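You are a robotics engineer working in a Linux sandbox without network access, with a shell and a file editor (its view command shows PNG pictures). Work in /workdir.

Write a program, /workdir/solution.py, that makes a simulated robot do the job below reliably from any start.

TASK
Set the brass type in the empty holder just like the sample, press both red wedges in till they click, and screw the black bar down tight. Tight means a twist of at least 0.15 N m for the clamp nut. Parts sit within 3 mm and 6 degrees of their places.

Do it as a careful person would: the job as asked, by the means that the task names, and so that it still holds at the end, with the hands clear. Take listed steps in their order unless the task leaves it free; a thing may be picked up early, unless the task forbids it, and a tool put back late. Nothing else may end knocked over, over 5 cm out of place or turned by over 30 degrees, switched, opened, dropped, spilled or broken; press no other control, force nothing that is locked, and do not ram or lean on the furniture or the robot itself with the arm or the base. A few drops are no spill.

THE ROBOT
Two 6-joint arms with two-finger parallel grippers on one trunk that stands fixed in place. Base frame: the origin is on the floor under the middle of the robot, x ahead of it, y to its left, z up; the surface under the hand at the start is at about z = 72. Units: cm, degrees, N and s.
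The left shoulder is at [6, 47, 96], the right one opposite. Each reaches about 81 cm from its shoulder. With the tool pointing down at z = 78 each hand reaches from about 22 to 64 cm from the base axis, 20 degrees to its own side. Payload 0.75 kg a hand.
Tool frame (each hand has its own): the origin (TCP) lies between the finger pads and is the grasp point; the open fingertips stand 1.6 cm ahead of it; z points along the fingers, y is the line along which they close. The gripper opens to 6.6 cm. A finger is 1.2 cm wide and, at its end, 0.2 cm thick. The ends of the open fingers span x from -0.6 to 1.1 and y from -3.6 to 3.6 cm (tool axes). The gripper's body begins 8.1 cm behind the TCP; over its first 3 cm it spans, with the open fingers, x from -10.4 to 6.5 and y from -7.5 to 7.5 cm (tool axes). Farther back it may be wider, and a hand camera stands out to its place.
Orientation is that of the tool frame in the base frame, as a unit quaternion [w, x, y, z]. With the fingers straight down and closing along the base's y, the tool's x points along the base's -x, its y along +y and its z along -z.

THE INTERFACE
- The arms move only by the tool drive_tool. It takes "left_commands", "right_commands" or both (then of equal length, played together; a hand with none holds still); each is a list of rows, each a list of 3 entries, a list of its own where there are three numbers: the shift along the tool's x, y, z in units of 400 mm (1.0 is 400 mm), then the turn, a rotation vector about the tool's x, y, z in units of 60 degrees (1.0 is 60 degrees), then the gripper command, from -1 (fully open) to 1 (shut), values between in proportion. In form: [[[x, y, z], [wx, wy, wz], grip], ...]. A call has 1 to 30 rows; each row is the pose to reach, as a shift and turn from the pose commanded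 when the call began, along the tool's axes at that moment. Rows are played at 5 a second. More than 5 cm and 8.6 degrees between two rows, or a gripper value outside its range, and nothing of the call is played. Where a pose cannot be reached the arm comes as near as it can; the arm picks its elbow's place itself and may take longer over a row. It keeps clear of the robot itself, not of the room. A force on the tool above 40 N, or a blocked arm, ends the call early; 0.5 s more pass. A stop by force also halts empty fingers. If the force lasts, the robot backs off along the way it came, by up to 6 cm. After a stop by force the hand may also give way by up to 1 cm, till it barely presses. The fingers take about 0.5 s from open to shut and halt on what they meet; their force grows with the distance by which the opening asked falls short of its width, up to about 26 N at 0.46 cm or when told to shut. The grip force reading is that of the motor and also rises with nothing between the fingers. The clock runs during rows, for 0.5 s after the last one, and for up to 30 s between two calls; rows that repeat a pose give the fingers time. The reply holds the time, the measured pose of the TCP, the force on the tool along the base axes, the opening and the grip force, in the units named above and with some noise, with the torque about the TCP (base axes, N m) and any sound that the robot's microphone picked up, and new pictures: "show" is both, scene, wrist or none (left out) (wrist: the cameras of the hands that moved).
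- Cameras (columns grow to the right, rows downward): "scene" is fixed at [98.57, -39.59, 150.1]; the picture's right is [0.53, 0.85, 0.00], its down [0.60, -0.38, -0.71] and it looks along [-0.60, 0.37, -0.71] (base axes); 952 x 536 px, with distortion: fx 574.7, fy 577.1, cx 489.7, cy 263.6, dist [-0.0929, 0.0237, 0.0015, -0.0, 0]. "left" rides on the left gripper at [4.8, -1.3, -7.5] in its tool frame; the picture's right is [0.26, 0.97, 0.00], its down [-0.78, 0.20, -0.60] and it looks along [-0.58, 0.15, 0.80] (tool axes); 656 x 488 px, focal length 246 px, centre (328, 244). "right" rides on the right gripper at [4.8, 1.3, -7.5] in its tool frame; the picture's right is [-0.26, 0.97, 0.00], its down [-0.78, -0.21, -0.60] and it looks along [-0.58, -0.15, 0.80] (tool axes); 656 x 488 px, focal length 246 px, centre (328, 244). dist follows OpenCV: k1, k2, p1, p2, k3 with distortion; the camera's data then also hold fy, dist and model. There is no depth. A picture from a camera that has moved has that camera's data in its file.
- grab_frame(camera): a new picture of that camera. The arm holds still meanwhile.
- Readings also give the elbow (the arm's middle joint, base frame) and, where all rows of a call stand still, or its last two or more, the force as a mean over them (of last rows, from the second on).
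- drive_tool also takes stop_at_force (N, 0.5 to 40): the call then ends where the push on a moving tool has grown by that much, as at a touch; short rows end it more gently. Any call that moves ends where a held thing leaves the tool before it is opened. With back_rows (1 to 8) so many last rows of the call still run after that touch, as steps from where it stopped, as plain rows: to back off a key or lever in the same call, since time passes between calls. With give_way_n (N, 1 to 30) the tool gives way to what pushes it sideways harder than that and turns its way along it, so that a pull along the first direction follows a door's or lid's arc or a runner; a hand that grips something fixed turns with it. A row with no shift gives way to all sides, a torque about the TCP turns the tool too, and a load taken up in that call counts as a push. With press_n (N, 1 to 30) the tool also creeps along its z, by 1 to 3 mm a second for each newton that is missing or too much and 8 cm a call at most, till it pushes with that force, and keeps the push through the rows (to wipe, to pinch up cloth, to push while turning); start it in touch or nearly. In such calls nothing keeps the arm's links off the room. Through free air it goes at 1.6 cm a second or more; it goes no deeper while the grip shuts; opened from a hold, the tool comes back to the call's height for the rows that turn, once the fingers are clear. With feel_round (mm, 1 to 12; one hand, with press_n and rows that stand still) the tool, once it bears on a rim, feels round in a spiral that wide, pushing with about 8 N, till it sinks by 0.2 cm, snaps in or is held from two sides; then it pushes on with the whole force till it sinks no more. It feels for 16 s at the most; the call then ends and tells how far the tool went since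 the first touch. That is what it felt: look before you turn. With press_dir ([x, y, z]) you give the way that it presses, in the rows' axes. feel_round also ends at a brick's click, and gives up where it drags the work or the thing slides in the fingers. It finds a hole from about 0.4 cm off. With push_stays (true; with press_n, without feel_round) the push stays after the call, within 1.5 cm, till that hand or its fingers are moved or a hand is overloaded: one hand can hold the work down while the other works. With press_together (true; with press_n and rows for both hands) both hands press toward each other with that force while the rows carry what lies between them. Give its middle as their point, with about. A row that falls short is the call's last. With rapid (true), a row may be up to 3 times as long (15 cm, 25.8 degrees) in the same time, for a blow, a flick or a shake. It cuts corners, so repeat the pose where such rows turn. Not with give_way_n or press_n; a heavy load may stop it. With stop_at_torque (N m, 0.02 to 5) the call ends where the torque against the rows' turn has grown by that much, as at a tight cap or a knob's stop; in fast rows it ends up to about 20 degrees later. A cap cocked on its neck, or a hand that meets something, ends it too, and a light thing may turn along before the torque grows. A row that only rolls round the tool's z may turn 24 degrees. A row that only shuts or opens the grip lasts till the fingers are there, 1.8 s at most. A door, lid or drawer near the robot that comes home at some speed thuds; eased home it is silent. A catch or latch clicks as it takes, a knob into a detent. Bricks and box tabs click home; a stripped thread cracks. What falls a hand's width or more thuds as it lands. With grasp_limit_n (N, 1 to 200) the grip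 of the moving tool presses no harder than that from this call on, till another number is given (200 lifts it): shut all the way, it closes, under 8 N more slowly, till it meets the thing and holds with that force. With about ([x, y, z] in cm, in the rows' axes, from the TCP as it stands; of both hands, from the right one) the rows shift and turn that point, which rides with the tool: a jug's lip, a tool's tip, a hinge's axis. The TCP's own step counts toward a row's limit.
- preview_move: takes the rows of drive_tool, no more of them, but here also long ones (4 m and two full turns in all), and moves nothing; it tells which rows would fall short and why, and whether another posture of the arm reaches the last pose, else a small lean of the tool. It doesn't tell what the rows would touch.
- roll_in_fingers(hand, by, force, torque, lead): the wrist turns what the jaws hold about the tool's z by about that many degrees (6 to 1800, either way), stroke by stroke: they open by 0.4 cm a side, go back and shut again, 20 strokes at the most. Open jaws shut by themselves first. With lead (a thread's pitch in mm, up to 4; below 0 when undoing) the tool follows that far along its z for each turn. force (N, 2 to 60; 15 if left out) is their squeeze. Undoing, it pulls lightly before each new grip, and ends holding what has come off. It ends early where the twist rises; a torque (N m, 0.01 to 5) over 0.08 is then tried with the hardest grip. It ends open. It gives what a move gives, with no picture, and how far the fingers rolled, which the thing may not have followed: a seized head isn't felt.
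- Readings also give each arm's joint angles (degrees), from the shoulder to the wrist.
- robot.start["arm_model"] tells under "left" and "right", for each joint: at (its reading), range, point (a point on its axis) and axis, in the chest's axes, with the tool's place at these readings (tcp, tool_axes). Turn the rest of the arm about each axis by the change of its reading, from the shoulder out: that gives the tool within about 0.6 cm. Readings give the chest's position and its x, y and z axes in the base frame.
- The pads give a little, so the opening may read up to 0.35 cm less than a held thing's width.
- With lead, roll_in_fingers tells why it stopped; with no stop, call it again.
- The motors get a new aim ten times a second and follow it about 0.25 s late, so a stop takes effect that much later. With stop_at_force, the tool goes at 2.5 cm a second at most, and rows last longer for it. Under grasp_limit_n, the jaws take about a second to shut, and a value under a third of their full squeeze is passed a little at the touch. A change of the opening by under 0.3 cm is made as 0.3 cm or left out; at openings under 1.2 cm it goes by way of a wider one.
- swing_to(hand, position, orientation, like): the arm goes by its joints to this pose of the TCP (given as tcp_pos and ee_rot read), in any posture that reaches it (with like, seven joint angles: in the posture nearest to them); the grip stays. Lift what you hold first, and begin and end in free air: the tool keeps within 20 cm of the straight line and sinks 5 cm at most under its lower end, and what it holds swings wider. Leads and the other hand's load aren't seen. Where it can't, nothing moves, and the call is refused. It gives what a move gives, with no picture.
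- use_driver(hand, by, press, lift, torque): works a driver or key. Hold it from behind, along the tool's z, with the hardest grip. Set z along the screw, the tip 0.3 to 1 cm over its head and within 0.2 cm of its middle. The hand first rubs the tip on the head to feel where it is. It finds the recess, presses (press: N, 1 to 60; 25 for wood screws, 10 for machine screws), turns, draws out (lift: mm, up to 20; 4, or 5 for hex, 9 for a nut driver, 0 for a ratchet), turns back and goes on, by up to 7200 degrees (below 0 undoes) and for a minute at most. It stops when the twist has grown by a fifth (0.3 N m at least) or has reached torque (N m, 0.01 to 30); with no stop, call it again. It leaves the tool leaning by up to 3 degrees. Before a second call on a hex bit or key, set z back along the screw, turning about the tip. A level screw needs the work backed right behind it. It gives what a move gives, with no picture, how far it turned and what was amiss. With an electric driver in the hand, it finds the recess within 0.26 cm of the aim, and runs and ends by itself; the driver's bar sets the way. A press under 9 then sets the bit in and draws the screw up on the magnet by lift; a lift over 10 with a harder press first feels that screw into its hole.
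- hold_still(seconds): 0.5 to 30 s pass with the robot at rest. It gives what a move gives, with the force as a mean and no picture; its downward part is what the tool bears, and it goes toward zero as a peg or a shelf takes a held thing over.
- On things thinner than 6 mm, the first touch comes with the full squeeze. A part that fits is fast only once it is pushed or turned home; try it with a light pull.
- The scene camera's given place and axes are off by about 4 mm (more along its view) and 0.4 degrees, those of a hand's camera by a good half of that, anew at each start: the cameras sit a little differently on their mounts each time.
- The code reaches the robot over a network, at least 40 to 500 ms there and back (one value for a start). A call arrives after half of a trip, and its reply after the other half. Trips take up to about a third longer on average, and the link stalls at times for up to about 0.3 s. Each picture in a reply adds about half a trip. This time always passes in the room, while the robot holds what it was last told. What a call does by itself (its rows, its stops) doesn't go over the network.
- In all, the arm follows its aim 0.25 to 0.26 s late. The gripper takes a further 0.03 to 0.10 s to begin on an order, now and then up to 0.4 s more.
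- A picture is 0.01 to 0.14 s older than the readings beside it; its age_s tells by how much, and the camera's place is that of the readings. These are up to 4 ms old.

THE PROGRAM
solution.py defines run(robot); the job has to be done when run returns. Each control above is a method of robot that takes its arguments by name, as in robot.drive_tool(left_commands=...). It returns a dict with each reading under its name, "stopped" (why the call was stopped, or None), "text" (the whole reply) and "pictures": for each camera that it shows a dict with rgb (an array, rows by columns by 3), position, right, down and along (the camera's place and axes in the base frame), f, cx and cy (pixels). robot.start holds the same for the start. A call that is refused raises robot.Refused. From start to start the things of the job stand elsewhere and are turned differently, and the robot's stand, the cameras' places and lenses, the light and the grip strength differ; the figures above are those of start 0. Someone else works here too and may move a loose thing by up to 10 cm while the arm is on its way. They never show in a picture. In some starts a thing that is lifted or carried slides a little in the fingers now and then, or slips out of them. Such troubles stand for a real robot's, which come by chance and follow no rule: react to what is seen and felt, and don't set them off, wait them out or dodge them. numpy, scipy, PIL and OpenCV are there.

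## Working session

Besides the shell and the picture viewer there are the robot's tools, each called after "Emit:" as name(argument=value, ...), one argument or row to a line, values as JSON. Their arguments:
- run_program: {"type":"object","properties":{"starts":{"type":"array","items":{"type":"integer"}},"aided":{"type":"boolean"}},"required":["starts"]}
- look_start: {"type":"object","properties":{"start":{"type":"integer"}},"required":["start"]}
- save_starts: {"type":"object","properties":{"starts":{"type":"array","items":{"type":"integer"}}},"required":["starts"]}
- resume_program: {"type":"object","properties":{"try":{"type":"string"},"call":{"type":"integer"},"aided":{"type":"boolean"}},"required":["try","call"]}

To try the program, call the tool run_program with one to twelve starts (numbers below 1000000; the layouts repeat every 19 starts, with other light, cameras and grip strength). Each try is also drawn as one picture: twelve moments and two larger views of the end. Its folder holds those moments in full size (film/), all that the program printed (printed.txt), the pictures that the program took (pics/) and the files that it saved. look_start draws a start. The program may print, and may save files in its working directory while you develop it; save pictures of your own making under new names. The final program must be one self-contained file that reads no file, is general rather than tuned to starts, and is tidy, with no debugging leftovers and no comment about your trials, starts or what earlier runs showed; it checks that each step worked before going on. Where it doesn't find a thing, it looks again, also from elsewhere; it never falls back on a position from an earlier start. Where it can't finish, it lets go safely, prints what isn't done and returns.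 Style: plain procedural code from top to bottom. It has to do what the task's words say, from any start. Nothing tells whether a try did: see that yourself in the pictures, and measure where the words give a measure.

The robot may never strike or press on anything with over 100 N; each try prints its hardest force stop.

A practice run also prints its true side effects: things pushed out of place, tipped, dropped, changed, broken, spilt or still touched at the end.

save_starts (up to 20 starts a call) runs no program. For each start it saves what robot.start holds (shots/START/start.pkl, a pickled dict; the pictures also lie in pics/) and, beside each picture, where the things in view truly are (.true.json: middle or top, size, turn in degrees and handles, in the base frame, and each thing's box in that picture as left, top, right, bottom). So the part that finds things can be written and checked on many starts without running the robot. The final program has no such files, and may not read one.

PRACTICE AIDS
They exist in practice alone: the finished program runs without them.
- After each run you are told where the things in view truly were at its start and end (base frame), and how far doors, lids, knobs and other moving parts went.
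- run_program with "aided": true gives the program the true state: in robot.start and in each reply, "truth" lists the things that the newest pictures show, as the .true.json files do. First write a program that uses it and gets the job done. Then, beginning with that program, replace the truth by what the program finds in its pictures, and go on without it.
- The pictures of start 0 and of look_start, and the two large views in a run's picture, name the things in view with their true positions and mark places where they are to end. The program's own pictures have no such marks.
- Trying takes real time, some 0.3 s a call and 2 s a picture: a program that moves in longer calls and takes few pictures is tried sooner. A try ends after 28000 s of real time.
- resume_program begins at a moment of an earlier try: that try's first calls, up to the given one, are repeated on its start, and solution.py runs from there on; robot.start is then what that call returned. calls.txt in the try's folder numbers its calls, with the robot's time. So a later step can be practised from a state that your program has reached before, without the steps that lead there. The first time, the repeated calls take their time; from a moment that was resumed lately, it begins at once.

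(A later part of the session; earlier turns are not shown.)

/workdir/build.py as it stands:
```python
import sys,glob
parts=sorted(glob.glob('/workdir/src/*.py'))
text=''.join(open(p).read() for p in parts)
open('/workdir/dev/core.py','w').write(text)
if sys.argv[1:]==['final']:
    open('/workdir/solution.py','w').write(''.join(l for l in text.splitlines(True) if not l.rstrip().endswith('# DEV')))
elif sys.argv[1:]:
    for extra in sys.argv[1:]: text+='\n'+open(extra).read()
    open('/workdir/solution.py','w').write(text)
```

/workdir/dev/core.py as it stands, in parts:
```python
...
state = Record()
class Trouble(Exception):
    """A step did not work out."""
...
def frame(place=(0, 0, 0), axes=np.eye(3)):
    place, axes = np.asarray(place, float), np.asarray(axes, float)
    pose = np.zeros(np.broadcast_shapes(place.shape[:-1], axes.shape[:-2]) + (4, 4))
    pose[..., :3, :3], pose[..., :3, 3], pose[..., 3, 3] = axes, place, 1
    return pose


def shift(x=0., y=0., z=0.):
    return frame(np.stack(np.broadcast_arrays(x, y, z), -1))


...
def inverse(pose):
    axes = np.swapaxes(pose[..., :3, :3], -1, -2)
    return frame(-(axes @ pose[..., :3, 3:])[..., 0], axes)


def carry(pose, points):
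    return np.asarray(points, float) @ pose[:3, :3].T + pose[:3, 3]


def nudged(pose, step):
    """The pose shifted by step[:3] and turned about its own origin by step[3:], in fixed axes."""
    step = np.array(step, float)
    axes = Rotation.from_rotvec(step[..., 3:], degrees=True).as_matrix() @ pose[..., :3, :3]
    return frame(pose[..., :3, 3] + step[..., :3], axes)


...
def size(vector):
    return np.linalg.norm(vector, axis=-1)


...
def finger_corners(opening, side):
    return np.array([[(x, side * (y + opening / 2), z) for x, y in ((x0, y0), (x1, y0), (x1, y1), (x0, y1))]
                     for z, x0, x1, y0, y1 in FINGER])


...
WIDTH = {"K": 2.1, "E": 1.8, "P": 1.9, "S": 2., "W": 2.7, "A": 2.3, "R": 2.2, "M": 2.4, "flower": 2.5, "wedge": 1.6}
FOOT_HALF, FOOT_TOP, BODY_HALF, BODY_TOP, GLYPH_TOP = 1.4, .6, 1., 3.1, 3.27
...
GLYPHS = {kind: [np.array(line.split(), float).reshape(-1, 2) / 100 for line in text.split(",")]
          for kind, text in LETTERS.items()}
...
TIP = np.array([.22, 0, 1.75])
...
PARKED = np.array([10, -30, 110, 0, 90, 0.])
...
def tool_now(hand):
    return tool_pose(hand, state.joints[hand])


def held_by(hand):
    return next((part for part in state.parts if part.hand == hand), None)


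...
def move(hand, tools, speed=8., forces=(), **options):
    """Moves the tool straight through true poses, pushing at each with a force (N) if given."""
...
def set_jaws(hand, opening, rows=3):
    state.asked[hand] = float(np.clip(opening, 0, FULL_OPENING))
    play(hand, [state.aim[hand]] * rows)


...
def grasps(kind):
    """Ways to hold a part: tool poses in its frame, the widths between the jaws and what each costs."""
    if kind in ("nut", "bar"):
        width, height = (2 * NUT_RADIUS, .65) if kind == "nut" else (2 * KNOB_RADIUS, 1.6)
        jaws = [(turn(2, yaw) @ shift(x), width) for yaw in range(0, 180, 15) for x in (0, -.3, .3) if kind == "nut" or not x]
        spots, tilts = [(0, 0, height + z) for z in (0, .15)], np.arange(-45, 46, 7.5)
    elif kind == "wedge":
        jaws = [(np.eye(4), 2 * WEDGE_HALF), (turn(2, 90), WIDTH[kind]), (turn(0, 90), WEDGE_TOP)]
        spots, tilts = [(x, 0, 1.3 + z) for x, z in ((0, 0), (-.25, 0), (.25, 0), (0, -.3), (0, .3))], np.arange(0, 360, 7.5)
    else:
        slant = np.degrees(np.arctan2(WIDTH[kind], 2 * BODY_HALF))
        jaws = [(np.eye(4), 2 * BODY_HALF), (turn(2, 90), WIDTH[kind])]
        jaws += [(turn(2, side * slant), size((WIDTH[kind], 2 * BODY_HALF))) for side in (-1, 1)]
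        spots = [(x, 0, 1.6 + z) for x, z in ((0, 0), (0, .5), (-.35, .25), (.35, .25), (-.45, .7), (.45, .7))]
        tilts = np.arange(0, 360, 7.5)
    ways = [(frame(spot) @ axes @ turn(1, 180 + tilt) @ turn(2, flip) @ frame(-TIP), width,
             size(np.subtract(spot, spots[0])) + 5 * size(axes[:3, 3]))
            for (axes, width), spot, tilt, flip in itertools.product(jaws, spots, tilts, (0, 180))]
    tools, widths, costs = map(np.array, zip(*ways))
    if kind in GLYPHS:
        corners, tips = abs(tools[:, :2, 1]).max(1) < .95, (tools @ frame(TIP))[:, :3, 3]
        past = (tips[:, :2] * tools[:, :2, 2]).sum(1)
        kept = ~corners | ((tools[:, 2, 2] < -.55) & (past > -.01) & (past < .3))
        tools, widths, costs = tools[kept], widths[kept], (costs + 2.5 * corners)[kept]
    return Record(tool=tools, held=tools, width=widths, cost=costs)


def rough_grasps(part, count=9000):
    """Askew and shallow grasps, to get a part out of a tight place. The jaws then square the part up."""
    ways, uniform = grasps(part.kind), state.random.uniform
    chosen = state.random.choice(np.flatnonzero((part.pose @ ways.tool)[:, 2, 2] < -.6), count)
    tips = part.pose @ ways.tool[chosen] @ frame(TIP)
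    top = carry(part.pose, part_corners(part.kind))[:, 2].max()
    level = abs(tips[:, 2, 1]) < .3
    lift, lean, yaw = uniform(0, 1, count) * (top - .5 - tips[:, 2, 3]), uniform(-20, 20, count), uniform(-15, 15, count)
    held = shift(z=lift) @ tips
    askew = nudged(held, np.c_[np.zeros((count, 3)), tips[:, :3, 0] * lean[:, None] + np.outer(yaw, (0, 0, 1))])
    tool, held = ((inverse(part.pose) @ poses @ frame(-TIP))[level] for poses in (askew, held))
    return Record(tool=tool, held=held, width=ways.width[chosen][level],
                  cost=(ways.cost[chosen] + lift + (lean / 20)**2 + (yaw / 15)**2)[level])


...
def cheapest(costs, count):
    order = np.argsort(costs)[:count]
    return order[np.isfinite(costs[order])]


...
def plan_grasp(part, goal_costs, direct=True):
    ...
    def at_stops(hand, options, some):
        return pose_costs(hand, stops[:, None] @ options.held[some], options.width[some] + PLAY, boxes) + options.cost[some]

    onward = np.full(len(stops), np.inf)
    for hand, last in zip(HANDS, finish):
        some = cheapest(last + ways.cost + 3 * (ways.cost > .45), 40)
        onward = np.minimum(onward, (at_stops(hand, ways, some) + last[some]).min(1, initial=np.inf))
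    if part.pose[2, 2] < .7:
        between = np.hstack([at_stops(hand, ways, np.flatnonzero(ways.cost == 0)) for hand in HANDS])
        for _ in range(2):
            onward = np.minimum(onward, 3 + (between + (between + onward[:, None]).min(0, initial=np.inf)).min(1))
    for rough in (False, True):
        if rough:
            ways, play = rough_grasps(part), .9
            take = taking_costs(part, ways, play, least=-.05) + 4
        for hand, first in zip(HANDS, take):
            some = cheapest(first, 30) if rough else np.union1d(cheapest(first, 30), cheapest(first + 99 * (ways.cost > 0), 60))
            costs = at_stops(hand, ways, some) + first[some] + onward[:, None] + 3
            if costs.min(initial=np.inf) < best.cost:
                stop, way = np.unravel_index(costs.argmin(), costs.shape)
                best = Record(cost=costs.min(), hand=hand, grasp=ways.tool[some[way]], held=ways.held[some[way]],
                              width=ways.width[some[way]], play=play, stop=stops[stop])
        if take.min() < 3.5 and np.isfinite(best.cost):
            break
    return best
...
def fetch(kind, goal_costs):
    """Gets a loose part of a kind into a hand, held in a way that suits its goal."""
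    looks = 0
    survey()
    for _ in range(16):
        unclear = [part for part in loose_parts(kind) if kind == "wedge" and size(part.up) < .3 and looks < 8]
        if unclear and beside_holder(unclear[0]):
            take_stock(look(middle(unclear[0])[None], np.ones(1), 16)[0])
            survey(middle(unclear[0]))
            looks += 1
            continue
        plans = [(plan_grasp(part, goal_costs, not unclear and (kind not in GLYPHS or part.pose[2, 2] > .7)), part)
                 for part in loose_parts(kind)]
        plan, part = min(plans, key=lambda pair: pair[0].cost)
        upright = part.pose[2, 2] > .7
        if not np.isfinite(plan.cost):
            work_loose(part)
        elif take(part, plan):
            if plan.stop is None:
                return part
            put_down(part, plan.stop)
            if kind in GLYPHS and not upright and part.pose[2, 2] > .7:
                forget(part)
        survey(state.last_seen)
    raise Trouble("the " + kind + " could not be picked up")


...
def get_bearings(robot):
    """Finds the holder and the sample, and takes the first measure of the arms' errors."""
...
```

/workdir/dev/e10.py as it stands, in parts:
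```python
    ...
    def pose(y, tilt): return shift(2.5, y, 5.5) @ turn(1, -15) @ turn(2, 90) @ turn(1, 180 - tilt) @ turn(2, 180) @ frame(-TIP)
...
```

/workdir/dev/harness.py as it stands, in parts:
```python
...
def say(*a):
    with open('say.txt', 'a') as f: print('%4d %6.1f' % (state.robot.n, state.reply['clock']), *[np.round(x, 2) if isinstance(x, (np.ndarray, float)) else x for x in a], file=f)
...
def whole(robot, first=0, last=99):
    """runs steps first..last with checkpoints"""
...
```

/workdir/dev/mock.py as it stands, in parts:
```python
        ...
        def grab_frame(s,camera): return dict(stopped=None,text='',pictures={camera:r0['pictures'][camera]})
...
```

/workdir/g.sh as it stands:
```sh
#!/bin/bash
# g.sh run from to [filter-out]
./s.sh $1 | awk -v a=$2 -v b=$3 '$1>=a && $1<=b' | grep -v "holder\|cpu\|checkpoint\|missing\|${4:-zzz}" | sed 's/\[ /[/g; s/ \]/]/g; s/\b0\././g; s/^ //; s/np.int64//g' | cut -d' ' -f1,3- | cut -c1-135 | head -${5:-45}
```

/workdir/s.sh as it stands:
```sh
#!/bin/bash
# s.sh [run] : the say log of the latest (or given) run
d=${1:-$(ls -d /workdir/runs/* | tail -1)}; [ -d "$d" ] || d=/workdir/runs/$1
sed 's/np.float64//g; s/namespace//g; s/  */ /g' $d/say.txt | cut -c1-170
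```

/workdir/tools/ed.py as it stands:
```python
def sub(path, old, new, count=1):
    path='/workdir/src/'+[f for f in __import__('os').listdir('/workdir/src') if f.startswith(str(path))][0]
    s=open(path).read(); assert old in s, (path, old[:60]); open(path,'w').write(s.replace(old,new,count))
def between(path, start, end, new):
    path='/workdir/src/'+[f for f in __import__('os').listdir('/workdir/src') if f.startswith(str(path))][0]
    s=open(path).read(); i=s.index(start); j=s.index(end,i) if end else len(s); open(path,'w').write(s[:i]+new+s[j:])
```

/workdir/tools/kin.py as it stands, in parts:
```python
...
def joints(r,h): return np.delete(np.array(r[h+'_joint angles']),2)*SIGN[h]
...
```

```bash
cd /workdir; ./g.sh 035_start2 46 236 "settled\|doubt" 50 | cut -c1-125; echo; ./g.sh 035_start7 56 96 "settled\|doubt" 50| cut -c1-125
```

```text
46 TROUBLE dropped
58 stray K [7.75 -4.75 2.] .19 [5.89 -5.86 2.04 4.28 -152.37 86.12]
70 stray K [7.25 -5.25 2.] .65 [7.06 -5.47 3.25 -126.85 126.96 -.07]
70 plan K right 18.69 [7.06 -5.47 3.25 -126.85 126.96 -.07] tilt 47.25 w 2.0 [-11.34 -6.22 1.05 110.4 -29.58 110.4]
79 TROUBLE the fingers missed the K
92 stray K [9. -3.25 2.] .32 [4.73 -1.15 2.95 -57.37 -81.19 52.61]
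103 stray K [9.25 -2.75 2.] .35 [4.96 .12 3.89 -28.24 -82.36 30.56]
110 stray K [7.08 -5.45 2.69] .11 [1.42 -6.16 2.49 -91.25 28.25 -118.95]
129 stray K [9.75 .25 2.] .14 [9.41 -1.89 2. 71.24 4.52 1.23]
138 stray K [8.75 -3. 2.] .31 [3.92 -7.88 .48 19.17 93.16 13.85]
144 stray K [7.08 -5.45 2.69] .13 [10.3 -3.22 1.94 46.59 -32.1 -64.33]
169 stray K [9.5 -3.25 2.] .53 [9.32 -3.23 3.22 -131.31 122.78 .08]
169 plan K right 18.57 [9.32 -3.23 3.22 -131.31 122.78 .08] tilt 46.16 w 2.1 [-12.61 -4.45 1.48 16.97 -128.93 -109.94]
178 in hand K .46 2.06 [.07 -.05 .01 -.24 16. 1.15]
181 plan K left 7.26 [-12.5 -4.46 1.48 16.97 -128.93 -109.94] tilt 46.59 w 2.1 [-13. -3. . . . -15.]
189 in hand K .51 2.04 [.08 .02 .06 -.69 .06 -.47]
194 plan K right 1.82 [-12.88 -3.03 -. -.04 .1 -15.74] tilt 15.09 w 2.0 False
205 in hand K .68 1.92 [.01 . .01 .11 -.18 -.29]
205 way 2 (yaw=(-90.0), lean=-16, start=(-5.3100000000000005), rest=(-5), short=0) 1.41
207 down [-.05 -.09 .02 .02 -.24 .12] 1.92 64.35
208 slid [-.06 . .01 .07 -.28 .09]
213 inspected K .6 [-.01 .04 .01] .88 [-. . .3 -.3 1.2 .]
215 inspected K .59 [-.02 .03 -.] .59 [-. .1 . 1. .9 -.1]
215 STEP 3 setting the E
215 plan E left 6.67 [-5. 39.17 -. .02 .08 111.59] tilt 14.98 w 2.0 [-9. 2. . -. -. -90.]
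224 in hand E .82 1.92 [-.01 .03 .04 -.62 .01 .21]
227 plan E right 3.24 [-8.99 1.92 . -. -. -90.] tilt 22.5 w 2.0 False

56 DROP travel E [.98 8.24 7.68] [7.1 2.6 1.6] y0 t0 [2.6 3.5 2.8] y-108 t84
56 TROUBLE dropped
66 stray E [3. 3.25 2.] .57 [1.42 3.46 2.55 72.33 50.68 60.15]
68 plan E left 10.13 [1.42 3.46 2.55 72.33 50.68 60.15] tilt 14.49 w 1.8 [-10.3 7.25 1.48 57.17 99.02 84.44]
75 in hand E .59 1.73 [-.04 -. -.06 .3 -.65 -.54]
78 plan E left 2.04 [7.38 2.13 -. -.02 -.05 .23] tilt 30.05 w 2.0 False
88 in hand E .9 1.93 [.04 .01 .05 -.36 .4 -.02]
88 way 0 (yaw=(-90.0), lean=-16, start=(-3.3599999999999994), rest=(0), short=0) .91
90 down [-.06 .02 .03 .06 -.23 -.05] 1.93 59.69
91 slid [-.03 .04 .01 .18 -.17 .13]
96 inspected E .78 [-. -. -.] .72 [.1 -. .2 -.5 -1.6 .1]
96 STEP 4 setting the E
96 plan E left 6.72 [-10.28 7.21 1.48 57.17 99.02 84.44] tilt 46.59 w 1.8 [-11. -5. . . . .]
```

```bash
cd /workdir/tools; python - <<'E'
from ed import *
between(70,"        spots = [(x, 0, 1.6 + z) for x, z in","    ways = [(frame(spot) @ axes","""        spots = [(x, 0, 1.6 + z) for x, z in ((0, 0), (0, .5), (-.35, .25), (.35, .25), (-.45, .7), (.45, .7))]
        tilts = np.arange(0, 360, 7.5)
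""")
between(70,"    if kind in GLYPHS:\n        corners, tips","def rough_grasps","""    tips = (tools @ frame(TIP))[:, :3, 3]
    plain, kept = size(tips - spots[kind in GLYPHS]) < .01, np.ones(len(tools), bool)
    if kind in GLYPHS:
        corners, past = abs(tools[:, :2, 1]).max(1) < .95, (tips[:, :2] * tools[:, :2, 2]).sum(1)
        finger = np.linspace(*finger_corners(0, 1)[:2], 12).reshape(-1, 3) * (1, 0, 1) @ np.swapaxes(tools[:, :3, :3], 1, 2) + tools[:, None, :3, 3]
        off_foot = np.where(abs(tools[:, 0, 1]) > .95, 1, np.maximum(abs(finger[..., 0]) - WIDTH[kind] / 2, finger[..., 2] - FOOT_TOP).min(1))
        kept = (off_foot > .35) & (~corners | ((tools[:, 2, 2] < -.55) & (past > -.01) & (past < .3)))
        costs = costs + 2.5 * corners + 4 * (.55 - off_foot).clip(0)
    return Record(tool=tools[kept], held=tools[kept], width=widths[kept], cost=costs[kept], plain=plain[kept])


""")
sub(70,"at_stops(hand, ways, np.flatnonzero(ways.cost == 0))","at_stops(hand, ways, np.flatnonzero(ways.plain))")
sub(70,"cheapest(first + 99 * (ways.cost > 0), 60))","cheapest(first + 99 * ~ways.plain, 60))")
E
cd ..; python build.py; cd dev; cat t36.py | head -30; python - <<'E'
from lg import *
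for k in ('E','W','wedge','nut','bar'):
    g=grasps(k); print(k,len(g.cost),g.plain.sum())
E
```

```text
from t24 import *
for n in map(int,sys.argv[1:]):
    load(n);line='%2d'%n;state.slots=slots();fill()
    for x in (ROW_X,-ROW_X):
        p=min((p for p in state.parts if p.kind=='wedge' and not p.placed),key=lambda p:taking_costs(p,grasps('wedge')).min())
        c,pl=chain(p,lambda h,t,w:ways_for_wedge(x,h,t,w)[1].min(0));line+=' W:'+c;p.hand=pl.hand
        ways,costs=ways_for_wedge(x,pl.hand,pl.grasp[None],np.array([pl.width]));w=ways[costs.argmin()];p.hand=None
        line+='[lean%d q%.0f]'%(np.degrees(np.arcsin(w[0,2])),joints_for(pl.hand,w@pl.grasp)[1])
        p.placed=True;p.pose=shift(x,WEDGE_Y,FLOOR)@turn(2,90);t0=time.time()
        h,t=poke_pose(p,carry(p.pose,(0,0,WEDGE_TOP)))
        line+='{%s t%d q%.1f %.0fs}'%(h[0],np.degrees(np.arccos(-t[2,2])),joints_for(h,t)[1],time.time()-t0) if h else '{X}'
    p=loose_parts('bar')[0];c,pl=chain(p,lambda h,t,w:ways_onto_studs('bar',0,h,t,w)[1].min(0));line+=' B:'+c+'[%.1f]'%abs(pl.grasp[1,1]);p.placed=True;p.pose=shift(z=BAR_SEAT)@turn(2,90)
    for y in (-STUD_Y,STUD_Y):
        p=min(loose_parts('nut'),key=lambda p:taking_costs(p,grasps('nut')).min())
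        c,pl=chain(p,lambda h,t,w:ways_onto_studs('nut',y,h,t,w)[1].min(0));line+=' N:'+c;p.placed=True;p.pose=shift(0,y,3.48)
        h,st=plan_stroke(p);line+='{%s %d}'%(h[0],7.5*(len(st)-1))
    print(line,flush=True)
E 1160 214
W 1140 212
wedge 1440 288
nut 1872 312
bar 624 312
```

```bash
cd /workdir/tools; python - <<'E'
from ed import *
sub(70,"        spots, tilts = [(0, 0, height + z) for z in (0, .15)], np.arange(-45, 46, 7.5)","        spots, tilts = [(0, 0, height + z) for z in (0, .15)], np.arange(-18, 19) * 7.5")
sub(70,"not unclear and (kind not in GLYPHS or part.pose[2, 2] > .7))","not unclear and (kind == \"wedge\" or part.pose[2, 2] > .7))")
sub(70,"""    plain, kept = size(tips - spots[kind in GLYPHS]) < .01, np.ones(len(tools), bool)
""","""    plain, kept = size(tips - spots[kind in GLYPHS]) < .01, (kind != "bar") | (tools[:, 2, 2] < -.7)
""")
E
cd ..; cat > dev/drops.py <<'E'
DROP = dict(count=0, done=set(), rng=None)
def drop_now(hand, why):
    part = held_by(hand); state.asked[hand] = 6.
    move(hand, [nudged(tool_now(hand), np.r_[DROP['rng'].normal(0, .7, 2), 1.5, 0, 0, 0])], 20.); set_jaws(hand, 0., 3)
    inv = inverse(nudged(state.site, state.values[:6])); r = state.robot.grab_frame(camera='scene')
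    name = {'wedge': 'wedge', 'nut': 'nut', 'bar': 'bar', 'flower': 'flower'}.get(part.kind, 'r %s type' % part.kind.lower())
    tip = carry(tool_now(hand), TIP)
    ts = sorted([t for t in r.get('truth', []) if name in t['name']], key=lambda t: size(carry(inv, t['centre']) - tip))[:1]
    say('DROP', why, part.kind, tip.round(1), *['%s y%d t%d' % (carry(inv, t['centre']).round(1), t['yaw'], t['tilt']) for t in ts])
    raise Trouble('dropped')
def wants(kind, why):
    key = (kind, sum(p.placed for p in state.parts))
    if key in DROP['done']: return False
    if DROP['rng'].uniform() < CHANCE[why] * (1 if kind in GLYPHS else 1.7): DROP['done'].add(key); return True
    return False
plain_travel, plain_see, plain_take = travel, see_in_hand, take
def take(part, plan):
    got = plain_take(part, plan)
    if got and wants(part.kind, 'lift'):
        move(part.hand, [shift(z=-DROP['rng'].uniform(0, 2.5)) @ tool_now(part.hand)]); drop_now(part.hand, 'lift')
    return got
def travel(hand, goal):
    part = held_by(hand)
    if part and goal is not PARKED and wants(part.kind, 'travel'):
        t = DROP['rng'].uniform(.2, 1); plain_travel(hand, state.joints[hand] * (1 - t) + goal * t - [0, 4 * t * (1 - t) * 3, 0, 0, 0, 0]); drop_now(hand, 'travel')
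    plain_travel(hand, goal)
def see_in_hand(part, over_holder=False):
    if over_holder and wants(part.kind, 'holder'):
        if part.kind not in ('bar', 'nut'): move(part.hand, [shift(z=-DROP['rng'].uniform(0, 3) * (part.kind != 'wedge')) @ tool_now(part.hand)])
        drop_now(part.hand, 'holder')
    plain_see(part, over_holder)
CHANCE = dict(lift=.25, travel=.07, holder=.07)
def main(robot):
    state.robot = robot
    get_bearings(robot)
    DROP['rng'] = np.random.default_rng(int(abs(robot.start['left_tcp_pos'][0] * 1000 + state.site[1, 3] * 100)))
    whole(robot, 0, 17)
E
python build.py; cd dev; timeout 500 python t36.py 17 3 2>&1 | tail -5; cd ..; python build.py dev/harness.py dev/drops.py
```

```text
17 W:l6>l3[lean0 q64]{l t22 q59.4 0s} W:r9>l3[lean0 q54]{l t22 q53.3 0s} B:r2[0.9] N:r1{r 157} N:r18R>l1{l 135}
 3 W:l11>l8[lean-24 q64]{l t45 q61.5 0s} W:l8>l4[lean-6 q64]{l t29 q59.9 0s} B:r2[0.0] N:r1{r 135} N:r9{l 67}
```

Emit:
run_program(
  starts=[1,5,13,17],
  aided=true,
)

```text
start 1: the program ran to its end; ended at 2010 s after 825 calls; force stops 0; side effects: none; picture: runs/037_start1/film.png
truly, at the start (base frame, cm): letter k type middle [38.2, 29.0, 73.6], turned 27.0 degrees; letter e type middle [55.3, 38.6, 73.6], turned -100.0 degrees; letter e type middle [42.8, 12.6, 73.6], turned -177.0 degrees; letter p type middle [55.8, 33.7, 73.6], turned 156.0 degrees; letter s type middle [42.9, 27.2, 73.6], turned 11.0 degrees; flower type middle [44.3, 36.4, 73.6], turned 82.0 degrees; letter w type middle [39.0, 2.7, 73.6], turned -70.0 degrees; letter a type middle [47.2, 15.8, 73.6], turned 137.0 degrees; letter r type middle [48.9, 39.0, 73.6], turned 88.0 degrees; letter m type middle [47.7, 27.1, 73.6],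 turned -2.0 degrees; flower type middle [35.7, 18.2, 73.6], turned 4.0 degrees; clamp bar middle [41.5, -31.4, 73.2], turned -92.0 degrees; red wedge middle [34.5, -11.2, 72.8], turned 21.0 degrees; clamp nut middle [32.1, -4.1, 72.7], turned 33.0 degrees; red wedge middle [37.8, 11.8, 72.8], turned 44.0 degrees; clamp nut middle [36.5, -6.5, 72.7], turned 23.0 degrees
truly, at the end (base frame, cm): letter k type middle [50.1, -6.9, 74.8], turned -90.0 degrees; letter e type middle [50.1, -5.0, 74.8], turned -90.0 degrees; letter e type middle [50.1, -3.2, 74.9], turned -90.0 degrees; letter p type middle [50.1, -1.3, 74.8], turned -90.0 degrees; letter s type middle [50.1, 0.6, 74.9], turned -90.0 degrees; flower type middle [44.9, 2.9, 74.8], turned -90.0 degrees; letter w type middle [45.0, -6.6, 74.9], turned -90.0 degrees; letter a type middle [45.0, -4.1, 74.8], turned -90.0 degrees; letter r type middle [45.0, -1.8, 74.9], turned -90.0 degrees; letter m type middle [44.9, 0.5, 74.8], turned -90.0 degrees; flower type middle [50.0, 2.9, 74.8], turned 90.0 degrees; clamp bar middle [47.5, -1.0, 75.1], turned 90.0 degrees; red wedge middle [45.0, 5.1, 74.4], turned 91.0 degrees; clamp nut middle [47.5, 9.2, 75.5], turned 14.0 degrees; red wedge middle [50.0, 5.1, 74.4], turned 91.0 degrees; clamp nut middle [47.5, -11.2, 75.5], turned -57.0 degrees
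clock 2009.6

start 5: the program ran to its end; ended at 1814 s after 844 calls; force stops 0; side effects: none; picture: runs/037_start5/film.png
truly, at the start (base frame, cm): letter k type middle [56.4, 31.6, 73.6], turned 176.0 degrees; letter e type middle [54.6, 45.0, 73.6], turned 53.0 degrees; letter e type middle [39.7, 42.4, 73.6], turned -5.0 degrees; letter p type middle [44.5, 8.2, 73.6], turned -13.0 degrees; letter s type middle [48.5, -9.6, 73.6], turned -10.0 degrees; flower type middle [47.1, 37.6, 73.6], turned 58.0 degrees; letter w type middle [44.1, 32.1, 73.6], turned 37.0 degrees; letter a type middle [42.1, 23.8, 73.6], turned 164.0 degrees; letter r type middle [52.4, 39.5, 73.6], turned 130.0 degrees; letter m type middle [57.4, 21.1, 73.6], turned 159.0 degrees; flower type middle [49.4, 27.0, 73.6], turned 73.0 degrees; clamp bar middle [42.8, -22.6, 73.2], turned -86.0 degrees; red wedge middle [38.0, -5.9, 72.8], turned -143.0 degrees; clamp nut middle [48.8, -15.2, 72.7], turned 91.0 degrees; red wedge middle [42.7, -1.7, 72.8], turned 148.0 degrees; clamp nut middle [48.0, -30.2, 72.7], turned 43.0 degrees
truly, at the end (base frame, cm): letter k type middle [55.1, -1.9, 74.8], turned -90.0 degrees; letter e type middle [55.0, 0.0, 74.8], turned -90.0 degrees; letter e type middle [55.1, 1.8, 74.9], turned -90.0 degrees; letter p type middle [55.1, 3.7, 74.8], turned -90.0 degrees; letter s type middle [55.0, 5.7, 74.8], turned -90.0 degrees; flower type middle [55.1, 7.9, 74.9], turned 90.0 degrees; letter w type middle [49.9, -1.6, 74.8], turned -90.0 degrees; letter a type middle [50.0, 0.9, 74.8], turned -90.0 degrees; letter r type middle [50.0, 3.2, 74.9], turned -90.0 degrees; letter m type middle [50.0, 5.5, 74.8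], turned -90.0 degrees; flower type middle [50.0, 7.9, 74.8], turned -90.0 degrees; clamp bar middle [52.5, 3.9, 75.1], turned -90.0 degrees; red wedge middle [55.0, 10.1, 74.4], turned 91.0 degrees; clamp nut middle [52.5, 14.2, 75.5], turned -119.0 degrees; red wedge middle [50.0, 10.1, 74.4], turned 91.0 degrees; clamp nut middle [52.5, -6.2, 75.5], turned -76.0 degrees
clock 1814.3

start 13: the program ran to its end; ended at 1026 s after 513 calls; force stops 0; side effects: none; picture: runs/037_start13/film.png
truly, at the start (base frame, cm): letter k type middle [59.2, 35.2, 73.6], turned -138.0 degrees; letter e type middle [53.5, 10.2, 73.6], turned 115.0 degrees; letter e type middle [55.9, 19.2, 73.6], turned 72.0 degrees; letter p type middle [47.1, 6.5, 73.6], turned 31.0 degrees; letter s type middle [53.9, 27.1, 73.6], turned 127.0 degrees; flower type middle [47.3, 13.0, 73.6], turned 105.0 degrees; letter w type middle [49.1, 20.7, 73.6], turned 74.0 degrees; letter a type middle [59.6, 8.5, 73.6], turned 174.0 degrees; letter r type middle [44.6, 25.8, 73.6], turned -83.0 degrees; letter m type middle [63.6, 20.4, 73.6], turned 38.0 degrees; flower type middle [44.3, -8.1, 73.6], turned 169.0 degrees; clamp bar middle [51.6, -38.4, 73.2], turned -76.0 degrees; red wedge middle [45.1, -0.9, 72.8], turned 162.0 degrees; clamp nut middle [48.1, -17.3, 72.7], turned 101.0 degrees; red wedge middle [51.0, 1.8, 72.8], turned 72.0 degrees; clamp nut middle [51.3, -23.8, 72.7], turned -134.0 degrees
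truly, at the end (base frame, cm): letter k type middle [60.1, -11.9, 74.8], turned -90.0 degrees; letter e type middle [60.0, -10.0, 74.9], turned -90.0 degrees; letter e type middle [60.0, -8.1, 74.9], turned -90.0 degrees; letter p type middle [48.3, -11.9, 73.7], turned 148.0 degrees; letter s type middle [53.9, 27.1, 73.6], turned 127.0 degrees; flower type middle [47.3, 13.0, 73.6], turned 105.0 degrees; letter w type middle [49.1, 20.7, 73.6], turned 74.0 degrees; letter a type middle [59.9, 8.5, 73.6], turned 172.0 degrees; letter r type middle [44.6, 25.8, 73.6], turned -83.0 degrees; letter m type middle [63.6, 20.4, 73.6], turned 38.0 degrees; flower type middle [44.3, -8.1, 73.6], turned 169.0 degrees; clamp bar middle [51.6, -38.4, 73.2], turned -76.0 degrees; red wedge middle [45.1, -0.9, 72.8], turned 162.0 degrees; clamp nut middle [48.1, -17.3, 72.7], turned 101.0 degrees; red wedge middle [51.4, 0.3, 72.8], turned 104.0 degrees; clamp nut middle [51.3, -23.8, 72.7], turned -134.0 degrees
FAILED 5 setting the P the P is not in the hand as it should be
clock 1025.7

start 17: the program ran to its end; ended at 1523 s after 699 calls; force stops 0; side effects: none; picture: runs/037_start17/film.png
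truly, at the start (base frame, cm): letter k type middle [57.9, 17.4, 73.6], turned -160.0 degrees; letter e type middle [44.1, -0.6, 73.6], turned -104.0 degrees; letter e type middle [39.3, 18.6, 73.6], turned -71.0 degrees; letter p type middle [47.8, 16.2, 73.6], turned 159.0 degrees; letter s type middle [46.8, 38.6, 73.6], turned 87.0 degrees; flower type middle [41.5, 30.8, 73.6], turned -69.0 degrees; letter w type middle [60.4, 29.8, 73.6], turned 161.0 degrees; letter a type middle [48.2, 30.5, 73.6], turned -30.0 degrees; letter r type middle [43.5, -6.5, 73.6], turned 172.0 degrees; letter m type middle [41.1, 40.4, 73.6], turned 73.0 degrees; flower type middle [39.6, 12.7, 73.6], turned 38.0 degrees; clamp bar middle [44.4, -27.1, 73.2], turned -82.0 degrees; red wedge middle [50.9, -15.2, 72.8], turned -49.0 degrees; clamp nut middle [39.4, -12.6, 72.7], turned -151.0 degrees; red wedge middle [53.2, 15.8, 72.8], turned -163.0 degrees; clamp nut middle [58.5, -7.8, 72.7], turned 168.0 degrees
truly, at the end (base frame, cm): letter k type middle [55.0, -6.9, 74.8], turned -90.0 degrees; letter e type middle [55.0, -4.9, 74.9], turned -90.0 degrees; letter e type middle [55.1, -3.1, 74.8], turned -90.0 degrees; letter p type middle [55.0, -1.3, 74.8], turned -90.0 degrees; letter s type middle [55.0, 0.7, 74.8], turned -90.0 degrees; flower type middle [50.0, 2.9, 74.9], turned -90.0 degrees; letter w type middle [49.9, -6.6, 74.8], turned -90.0 degrees; letter a type middle [49.9, -4.1, 74.8], turned -90.0 degrees; letter r type middle [50.0, -1.8, 74.8], turned -90.0 degrees; letter m type middle [50.0, 0.5, 74.9], turned -90.0 degrees; flower type middle [55.0, 2.9, 74.9], turned 90.0 degrees; clamp bar middle [52.5, -1.3, 77.6], turned 90.0 degrees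; red wedge middle [50.0, 5.1, 74.4], turned 90.0 degrees; clamp nut middle [39.4, -12.6, 72.7], turned -151.0 degrees; red wedge middle [55.0, 5.1, 74.4], turned 90.0 degrees; clamp nut middle [39.4, 4.9, 72.7], turned -104.0 degrees
truly, parts that move: bench scale tare button slides from 0 (shut) to 2 (open) mm: -0 at the start, -0 to -0 on the way, -0 at the end
FAILED 15 laying the bar on not to be found: bar
clock 1523.2
```

```bash
cd /workdir; for s in 1 5 13 17; do echo == $s; ./g.sh 037_start$s 0 2000 "zzz" 2000 >/dev/null; ./s.sh 037_start$s | grep "DROP\|stray\|TROUBLE\|loose\|REFUSED\|not there\|high end\|centred" | grep -v "TROUBLE dropped" | sed 's/\[ /[/g; s/ \]/]/g; s/\b0\././g; s/^ //' | cut -d' ' -f1,3- | cut -c1-110 | head -32; done
```

```text
== 1
49 DROP lift E [7.8 39.6 8.] [7.1 39.7 1.7] y-100 t0
82 DROP travel E [2.5 3.1 11.5] [2.3 -3.7 3.] y-90 t0
92 stray E [8.5 3. 2.] .57 [6.92 3.73 1.42 -52.77 101.82 -88.04] -.06
188 DROP lift flower [-11.1 19.9 8.4] [-12.1 19.5 1.7] y4 t0
222 DROP holder W [-3.8 -5.8 8.] [-1. -3.9 3.] y-102 t90
232 stray W [-.75 -4. 2.] .54 [-2.53 -3.8 2.75 -63.24 78.06 -77.77] -.28
290 DROP lift A [-.8 15.3 6.7] [-.4 16.9 1.6] y137 t0
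377 centred .63 [.02 .28]
393 centred .6 [.38 .28]
409 centred .61 [.02 .32]
425 centred .53 [-.04 .36]
458 DROP lift wedge [-13.6 3.5 8.1] [-13. 4.4 .8] y-105 t90
482 centred .63 [.11 .28]
495 centred .58 [-. .31]
509 centred .56 [-.02 .36]
523 centred .37 [-.02 .34]
571 DROP holder bar [-.7 -.1 7.4] [-.2 .3 3.1] y90 t0
586 stray bar [-.63 -.04 3.] .42 [-.01 .05 1.81 .27 -.01 -89.7] -.04
== 5
71 DROP lift E [-12.8 39.5 8.6] [-13.3 38.5 1.8] y-5 t0
157 DROP lift flower [-3.5 23.4 8.1] [-3.9 23.3 1.7] y73 t0
165 not there .25
206 DROP travel A [-6. 9.9 9.8] [-16.8 15.3 1.3] y-93 t99
216 stray A [-15.5 14.25 2.] .66 [-17.78 15.33 1.44 -73.61 77.67 -66.66] -.04
286 DROP lift flower [-2.9 18.1 6.2] [-3.1 17.2 1.7] y72 t0
326 DROP lift wedge [-16.6 -9.6 5.7] [-15.3 -9.9 .9] y-142 t90
361 centred .66 [.07 .24]
374 centred .54 [.01 .26]
384 centred .61 [.11 .28]
395 centred .54 [-.09 .33]
432 centred .61 [-.03 .29]
448 centred .53 [-.06 .3]
457 centred .58 [-.04 .32]
466 centred .3 [-.07 .32]
516 TROUBLE the fingers missed the nut
530 DROP lift nut [-3.7 -34.4 6.9] [-5. -34.3 .8] y43 t0
717 DROP lift nut [-3.1 -18.6 7.7] [-4.3 -19.1 .8] y91 t0
== 13
72 not there .25
98 DROP lift E [-1.1 25.2 8.5] [-1.8 25.2 1.6] y71 t0
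112 TROUBLE stopped in row 12 (left hand): the held thing left the tool; the commanded pose is now the measure
122 stray E [11.5 43.25 2.] .24 [12.49 44.53 1.35 86.7 .54 5.44] -.1
128 stray E [-1.5 16.25 2.] .49 [-1.76 16.49 .83 67.19 -69.41 68.95] -.08
180 DROP lift P [-10.7 12.7 8.8] [-10.8 12.8 1.6] y31 t0
207 TROUBLE stopped in row 6 (right hand): the held thing left the tool; the commanded pose is now the measure
218 stray P [-7. 11. 2.] .49 [-9.17 9.7 .87 -110.77 -24.56 -115.71] -.08
226 TROUBLE the fingers missed the P
237 stray P [-7. 9.25 2.] .52 [-8.57 8.66 .9 -110.29 -27.12 -113.14] -.05
333 TROUBLE stopped in row 5 (left hand): the held thing left the tool; the commanded pose is now the measured
343 stray P [-12.5 12.25 2.] .58 [-12.56 13.61 .95 67.2 -70.22 67.97] -.01
483 TROUBLE stopped in row 6 (left hand): the held thing left the tool; the commanded pose is now the measured
493 stray P [-13. 13.25 2.] .48 [-12.61 14.69 .84 81.31 58.22 -75.88] -.23
505 TROUBLE the P is not in the hand as it should be
== 17
26 DROP lift wedge [-1.8 -13.8 7.9] [-2.1 -14.6 .8] y-58 t90
57 DROP lift K [4.8 19.2 7.] [4.7 18.5 1.6] y-160 t0
99 DROP lift E [-9.3 -.2 7.7] [-11.9 -.5 1.6] y-106 t0
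107 not there .46
158 DROP holder P [3. .5 6.8] [-.1 1. 3.2] y-60 t99
170 stray P [2. 1.25 2.] .5 [1.54 1.84 3.3 88.12 -50.87 -43.71] .01
213 DROP lift S [-6.3 40.1 7.6] [-6.5 39.5 1.7] y87 t0
259 DROP lift W [6.2 31.7 8.1] [6.4 31.1 1.7] y161 t0
352 DROP travel flower [-2.9 8.7 10.9] [-4.7 6.6 3.7] y3 t0
362 stray flower [-4.5 6.75 2.] .54 [-4.29 6.82 1.91 -.04 .16 -176.76] .09
396 DROP lift wedge [.5 18. 5.7] [.2 16.7 .9] y-163 t90
445 centred .61 [-.01 .29]
458 centred .58 [-.09 .36]
463 TROUBLE stopped in row 3 (left hand): the held thing left the tool; the commanded pose is now the measured
478 stray wedge [2.64 7.43 3.] .46 [2.54 6.2 1.2 .62 -1.39 89.6] -.04
511 centred .68 [.02 .03]
554 centred .65 [.01 .24]
567 centred .61 [.09 .31]
579 centred .55 [-.05 .33]
589 centred .5 [-.08 .37]
610 DROP holder bar [-.4 .1 9.5] [-.3 -.5 5.7] y90 t0
624 stray bar [-.4 .17 3.] .17 [-.01 -.31 4.29 -.84 -.44 -90.32] .17
644 stray bar [-.4 .17 3.] .29 [-.02 -.31 4.36 .03 .05 90.1] .17
666 stray bar [-.4 .17 3.] .11 [-.05 -.29 4.34 -.32 .66 -89.76] .14
688 stray bar [-.4 .17 3.] .21 [.01 -.26 4.3 -.52 -.14 89.89] .17
695 TROUBLE not to be found: bar
```

```bash
cd /workdir; ls; ls src dev tools; wc -l src/*; cat s.sh g.sh
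```

```text
build.py
dev
f.sh
g.sh
pics
runs
s.sh
shots
solution.py
src
start0
tools
v
dev:
body.pkl
clamp.py
core.py
drops.py
e1.py
e10.py
e2.py
e3.py
e4.py
e5.py
e6.py
e7.py
e8.py
e9.py
full.py
harness.py
layouts.py
lg.py
mkstray.py
mock.py
show.py
src_036
strays.pkl
t1.py
t10.py
t11.py
t12.py
t13.py
t14.py
t15.py
t16.py
t17.py
t18.py
t19.py
t2.py
t20.py
t21.py
t22.py
t23.py
t24.py
t25.py
t26.py
t27.py
t28.py
t29.py
t3.py
t30.py
t31.py
t32.py
t33.py
t34.py
t35.py
t36.py
t37.py
t38.py
t39.py
t4.py
t40.py
t41.py
t42.py
t43.py
t44.py
t45.py
t46.py
t47.py
t48.py
t5.py
t50.py
t51.py
t52.py
t53.py
t54.py
t55.py
t56.py
t57.py
t58.py
t59.py
t6.py
t60.py
t61.py
t62.py
t7.py
t8.py
t9.py

src:
10_geometry.py
20_arm.py
30_camera.py
40_calibrate.py
50_parts.py
60_moves.py
70_grasp.py
80_rows.py
90_clamp.py
95_job.py

tools:
a.py
b.py
c.py
common.py
d.py
e.py
e1.py
e2.py
e3.py
e4.py
e5.py
ed.py
ex.py
f.py
g.py
grid.py
h.py
i.py
j.py
k.py
kin.py
l.py
lib0.py
lib1.py
m.py
mont.py
mv.py
vis0.py
    81 src/10_geometry.py
   171 src/20_arm.py
   161 src/30_camera.py
   191 src/40_calibrate.py
   381 src/50_parts.py
   315 src/60_moves.py
   455 src/70_grasp.py
   214 src/80_rows.py
   117 src/90_clamp.py
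    88 src/95_job.py
  2174 total
#!/bin/bash
# s.sh [run] : the say log of the latest (or given) run
d=${1:-$(ls -d /workdir/runs/* | tail -1)}; [ -d "$d" ] || d=/workdir/runs/$1
sed 's/np.float64//g; s/namespace//g; s/  */ /g' $d/say.txt | cut -c1-170
#!/bin/bash
# g.sh run from to [filter-out]
./s.sh $1 | awk -v a=$2 -v b=$3 '$1>=a && $1<=b' | grep -v "holder\|cpu\|checkpoint\|missing\|${4:-zzz}" | sed 's/\[ /[/g; s/ \]/]/g; s/\b0\././g; s/^ //; s/np.int64//g' | cut -d' ' -f1,3- | cut -c1-135 | head -${5:-45}
```

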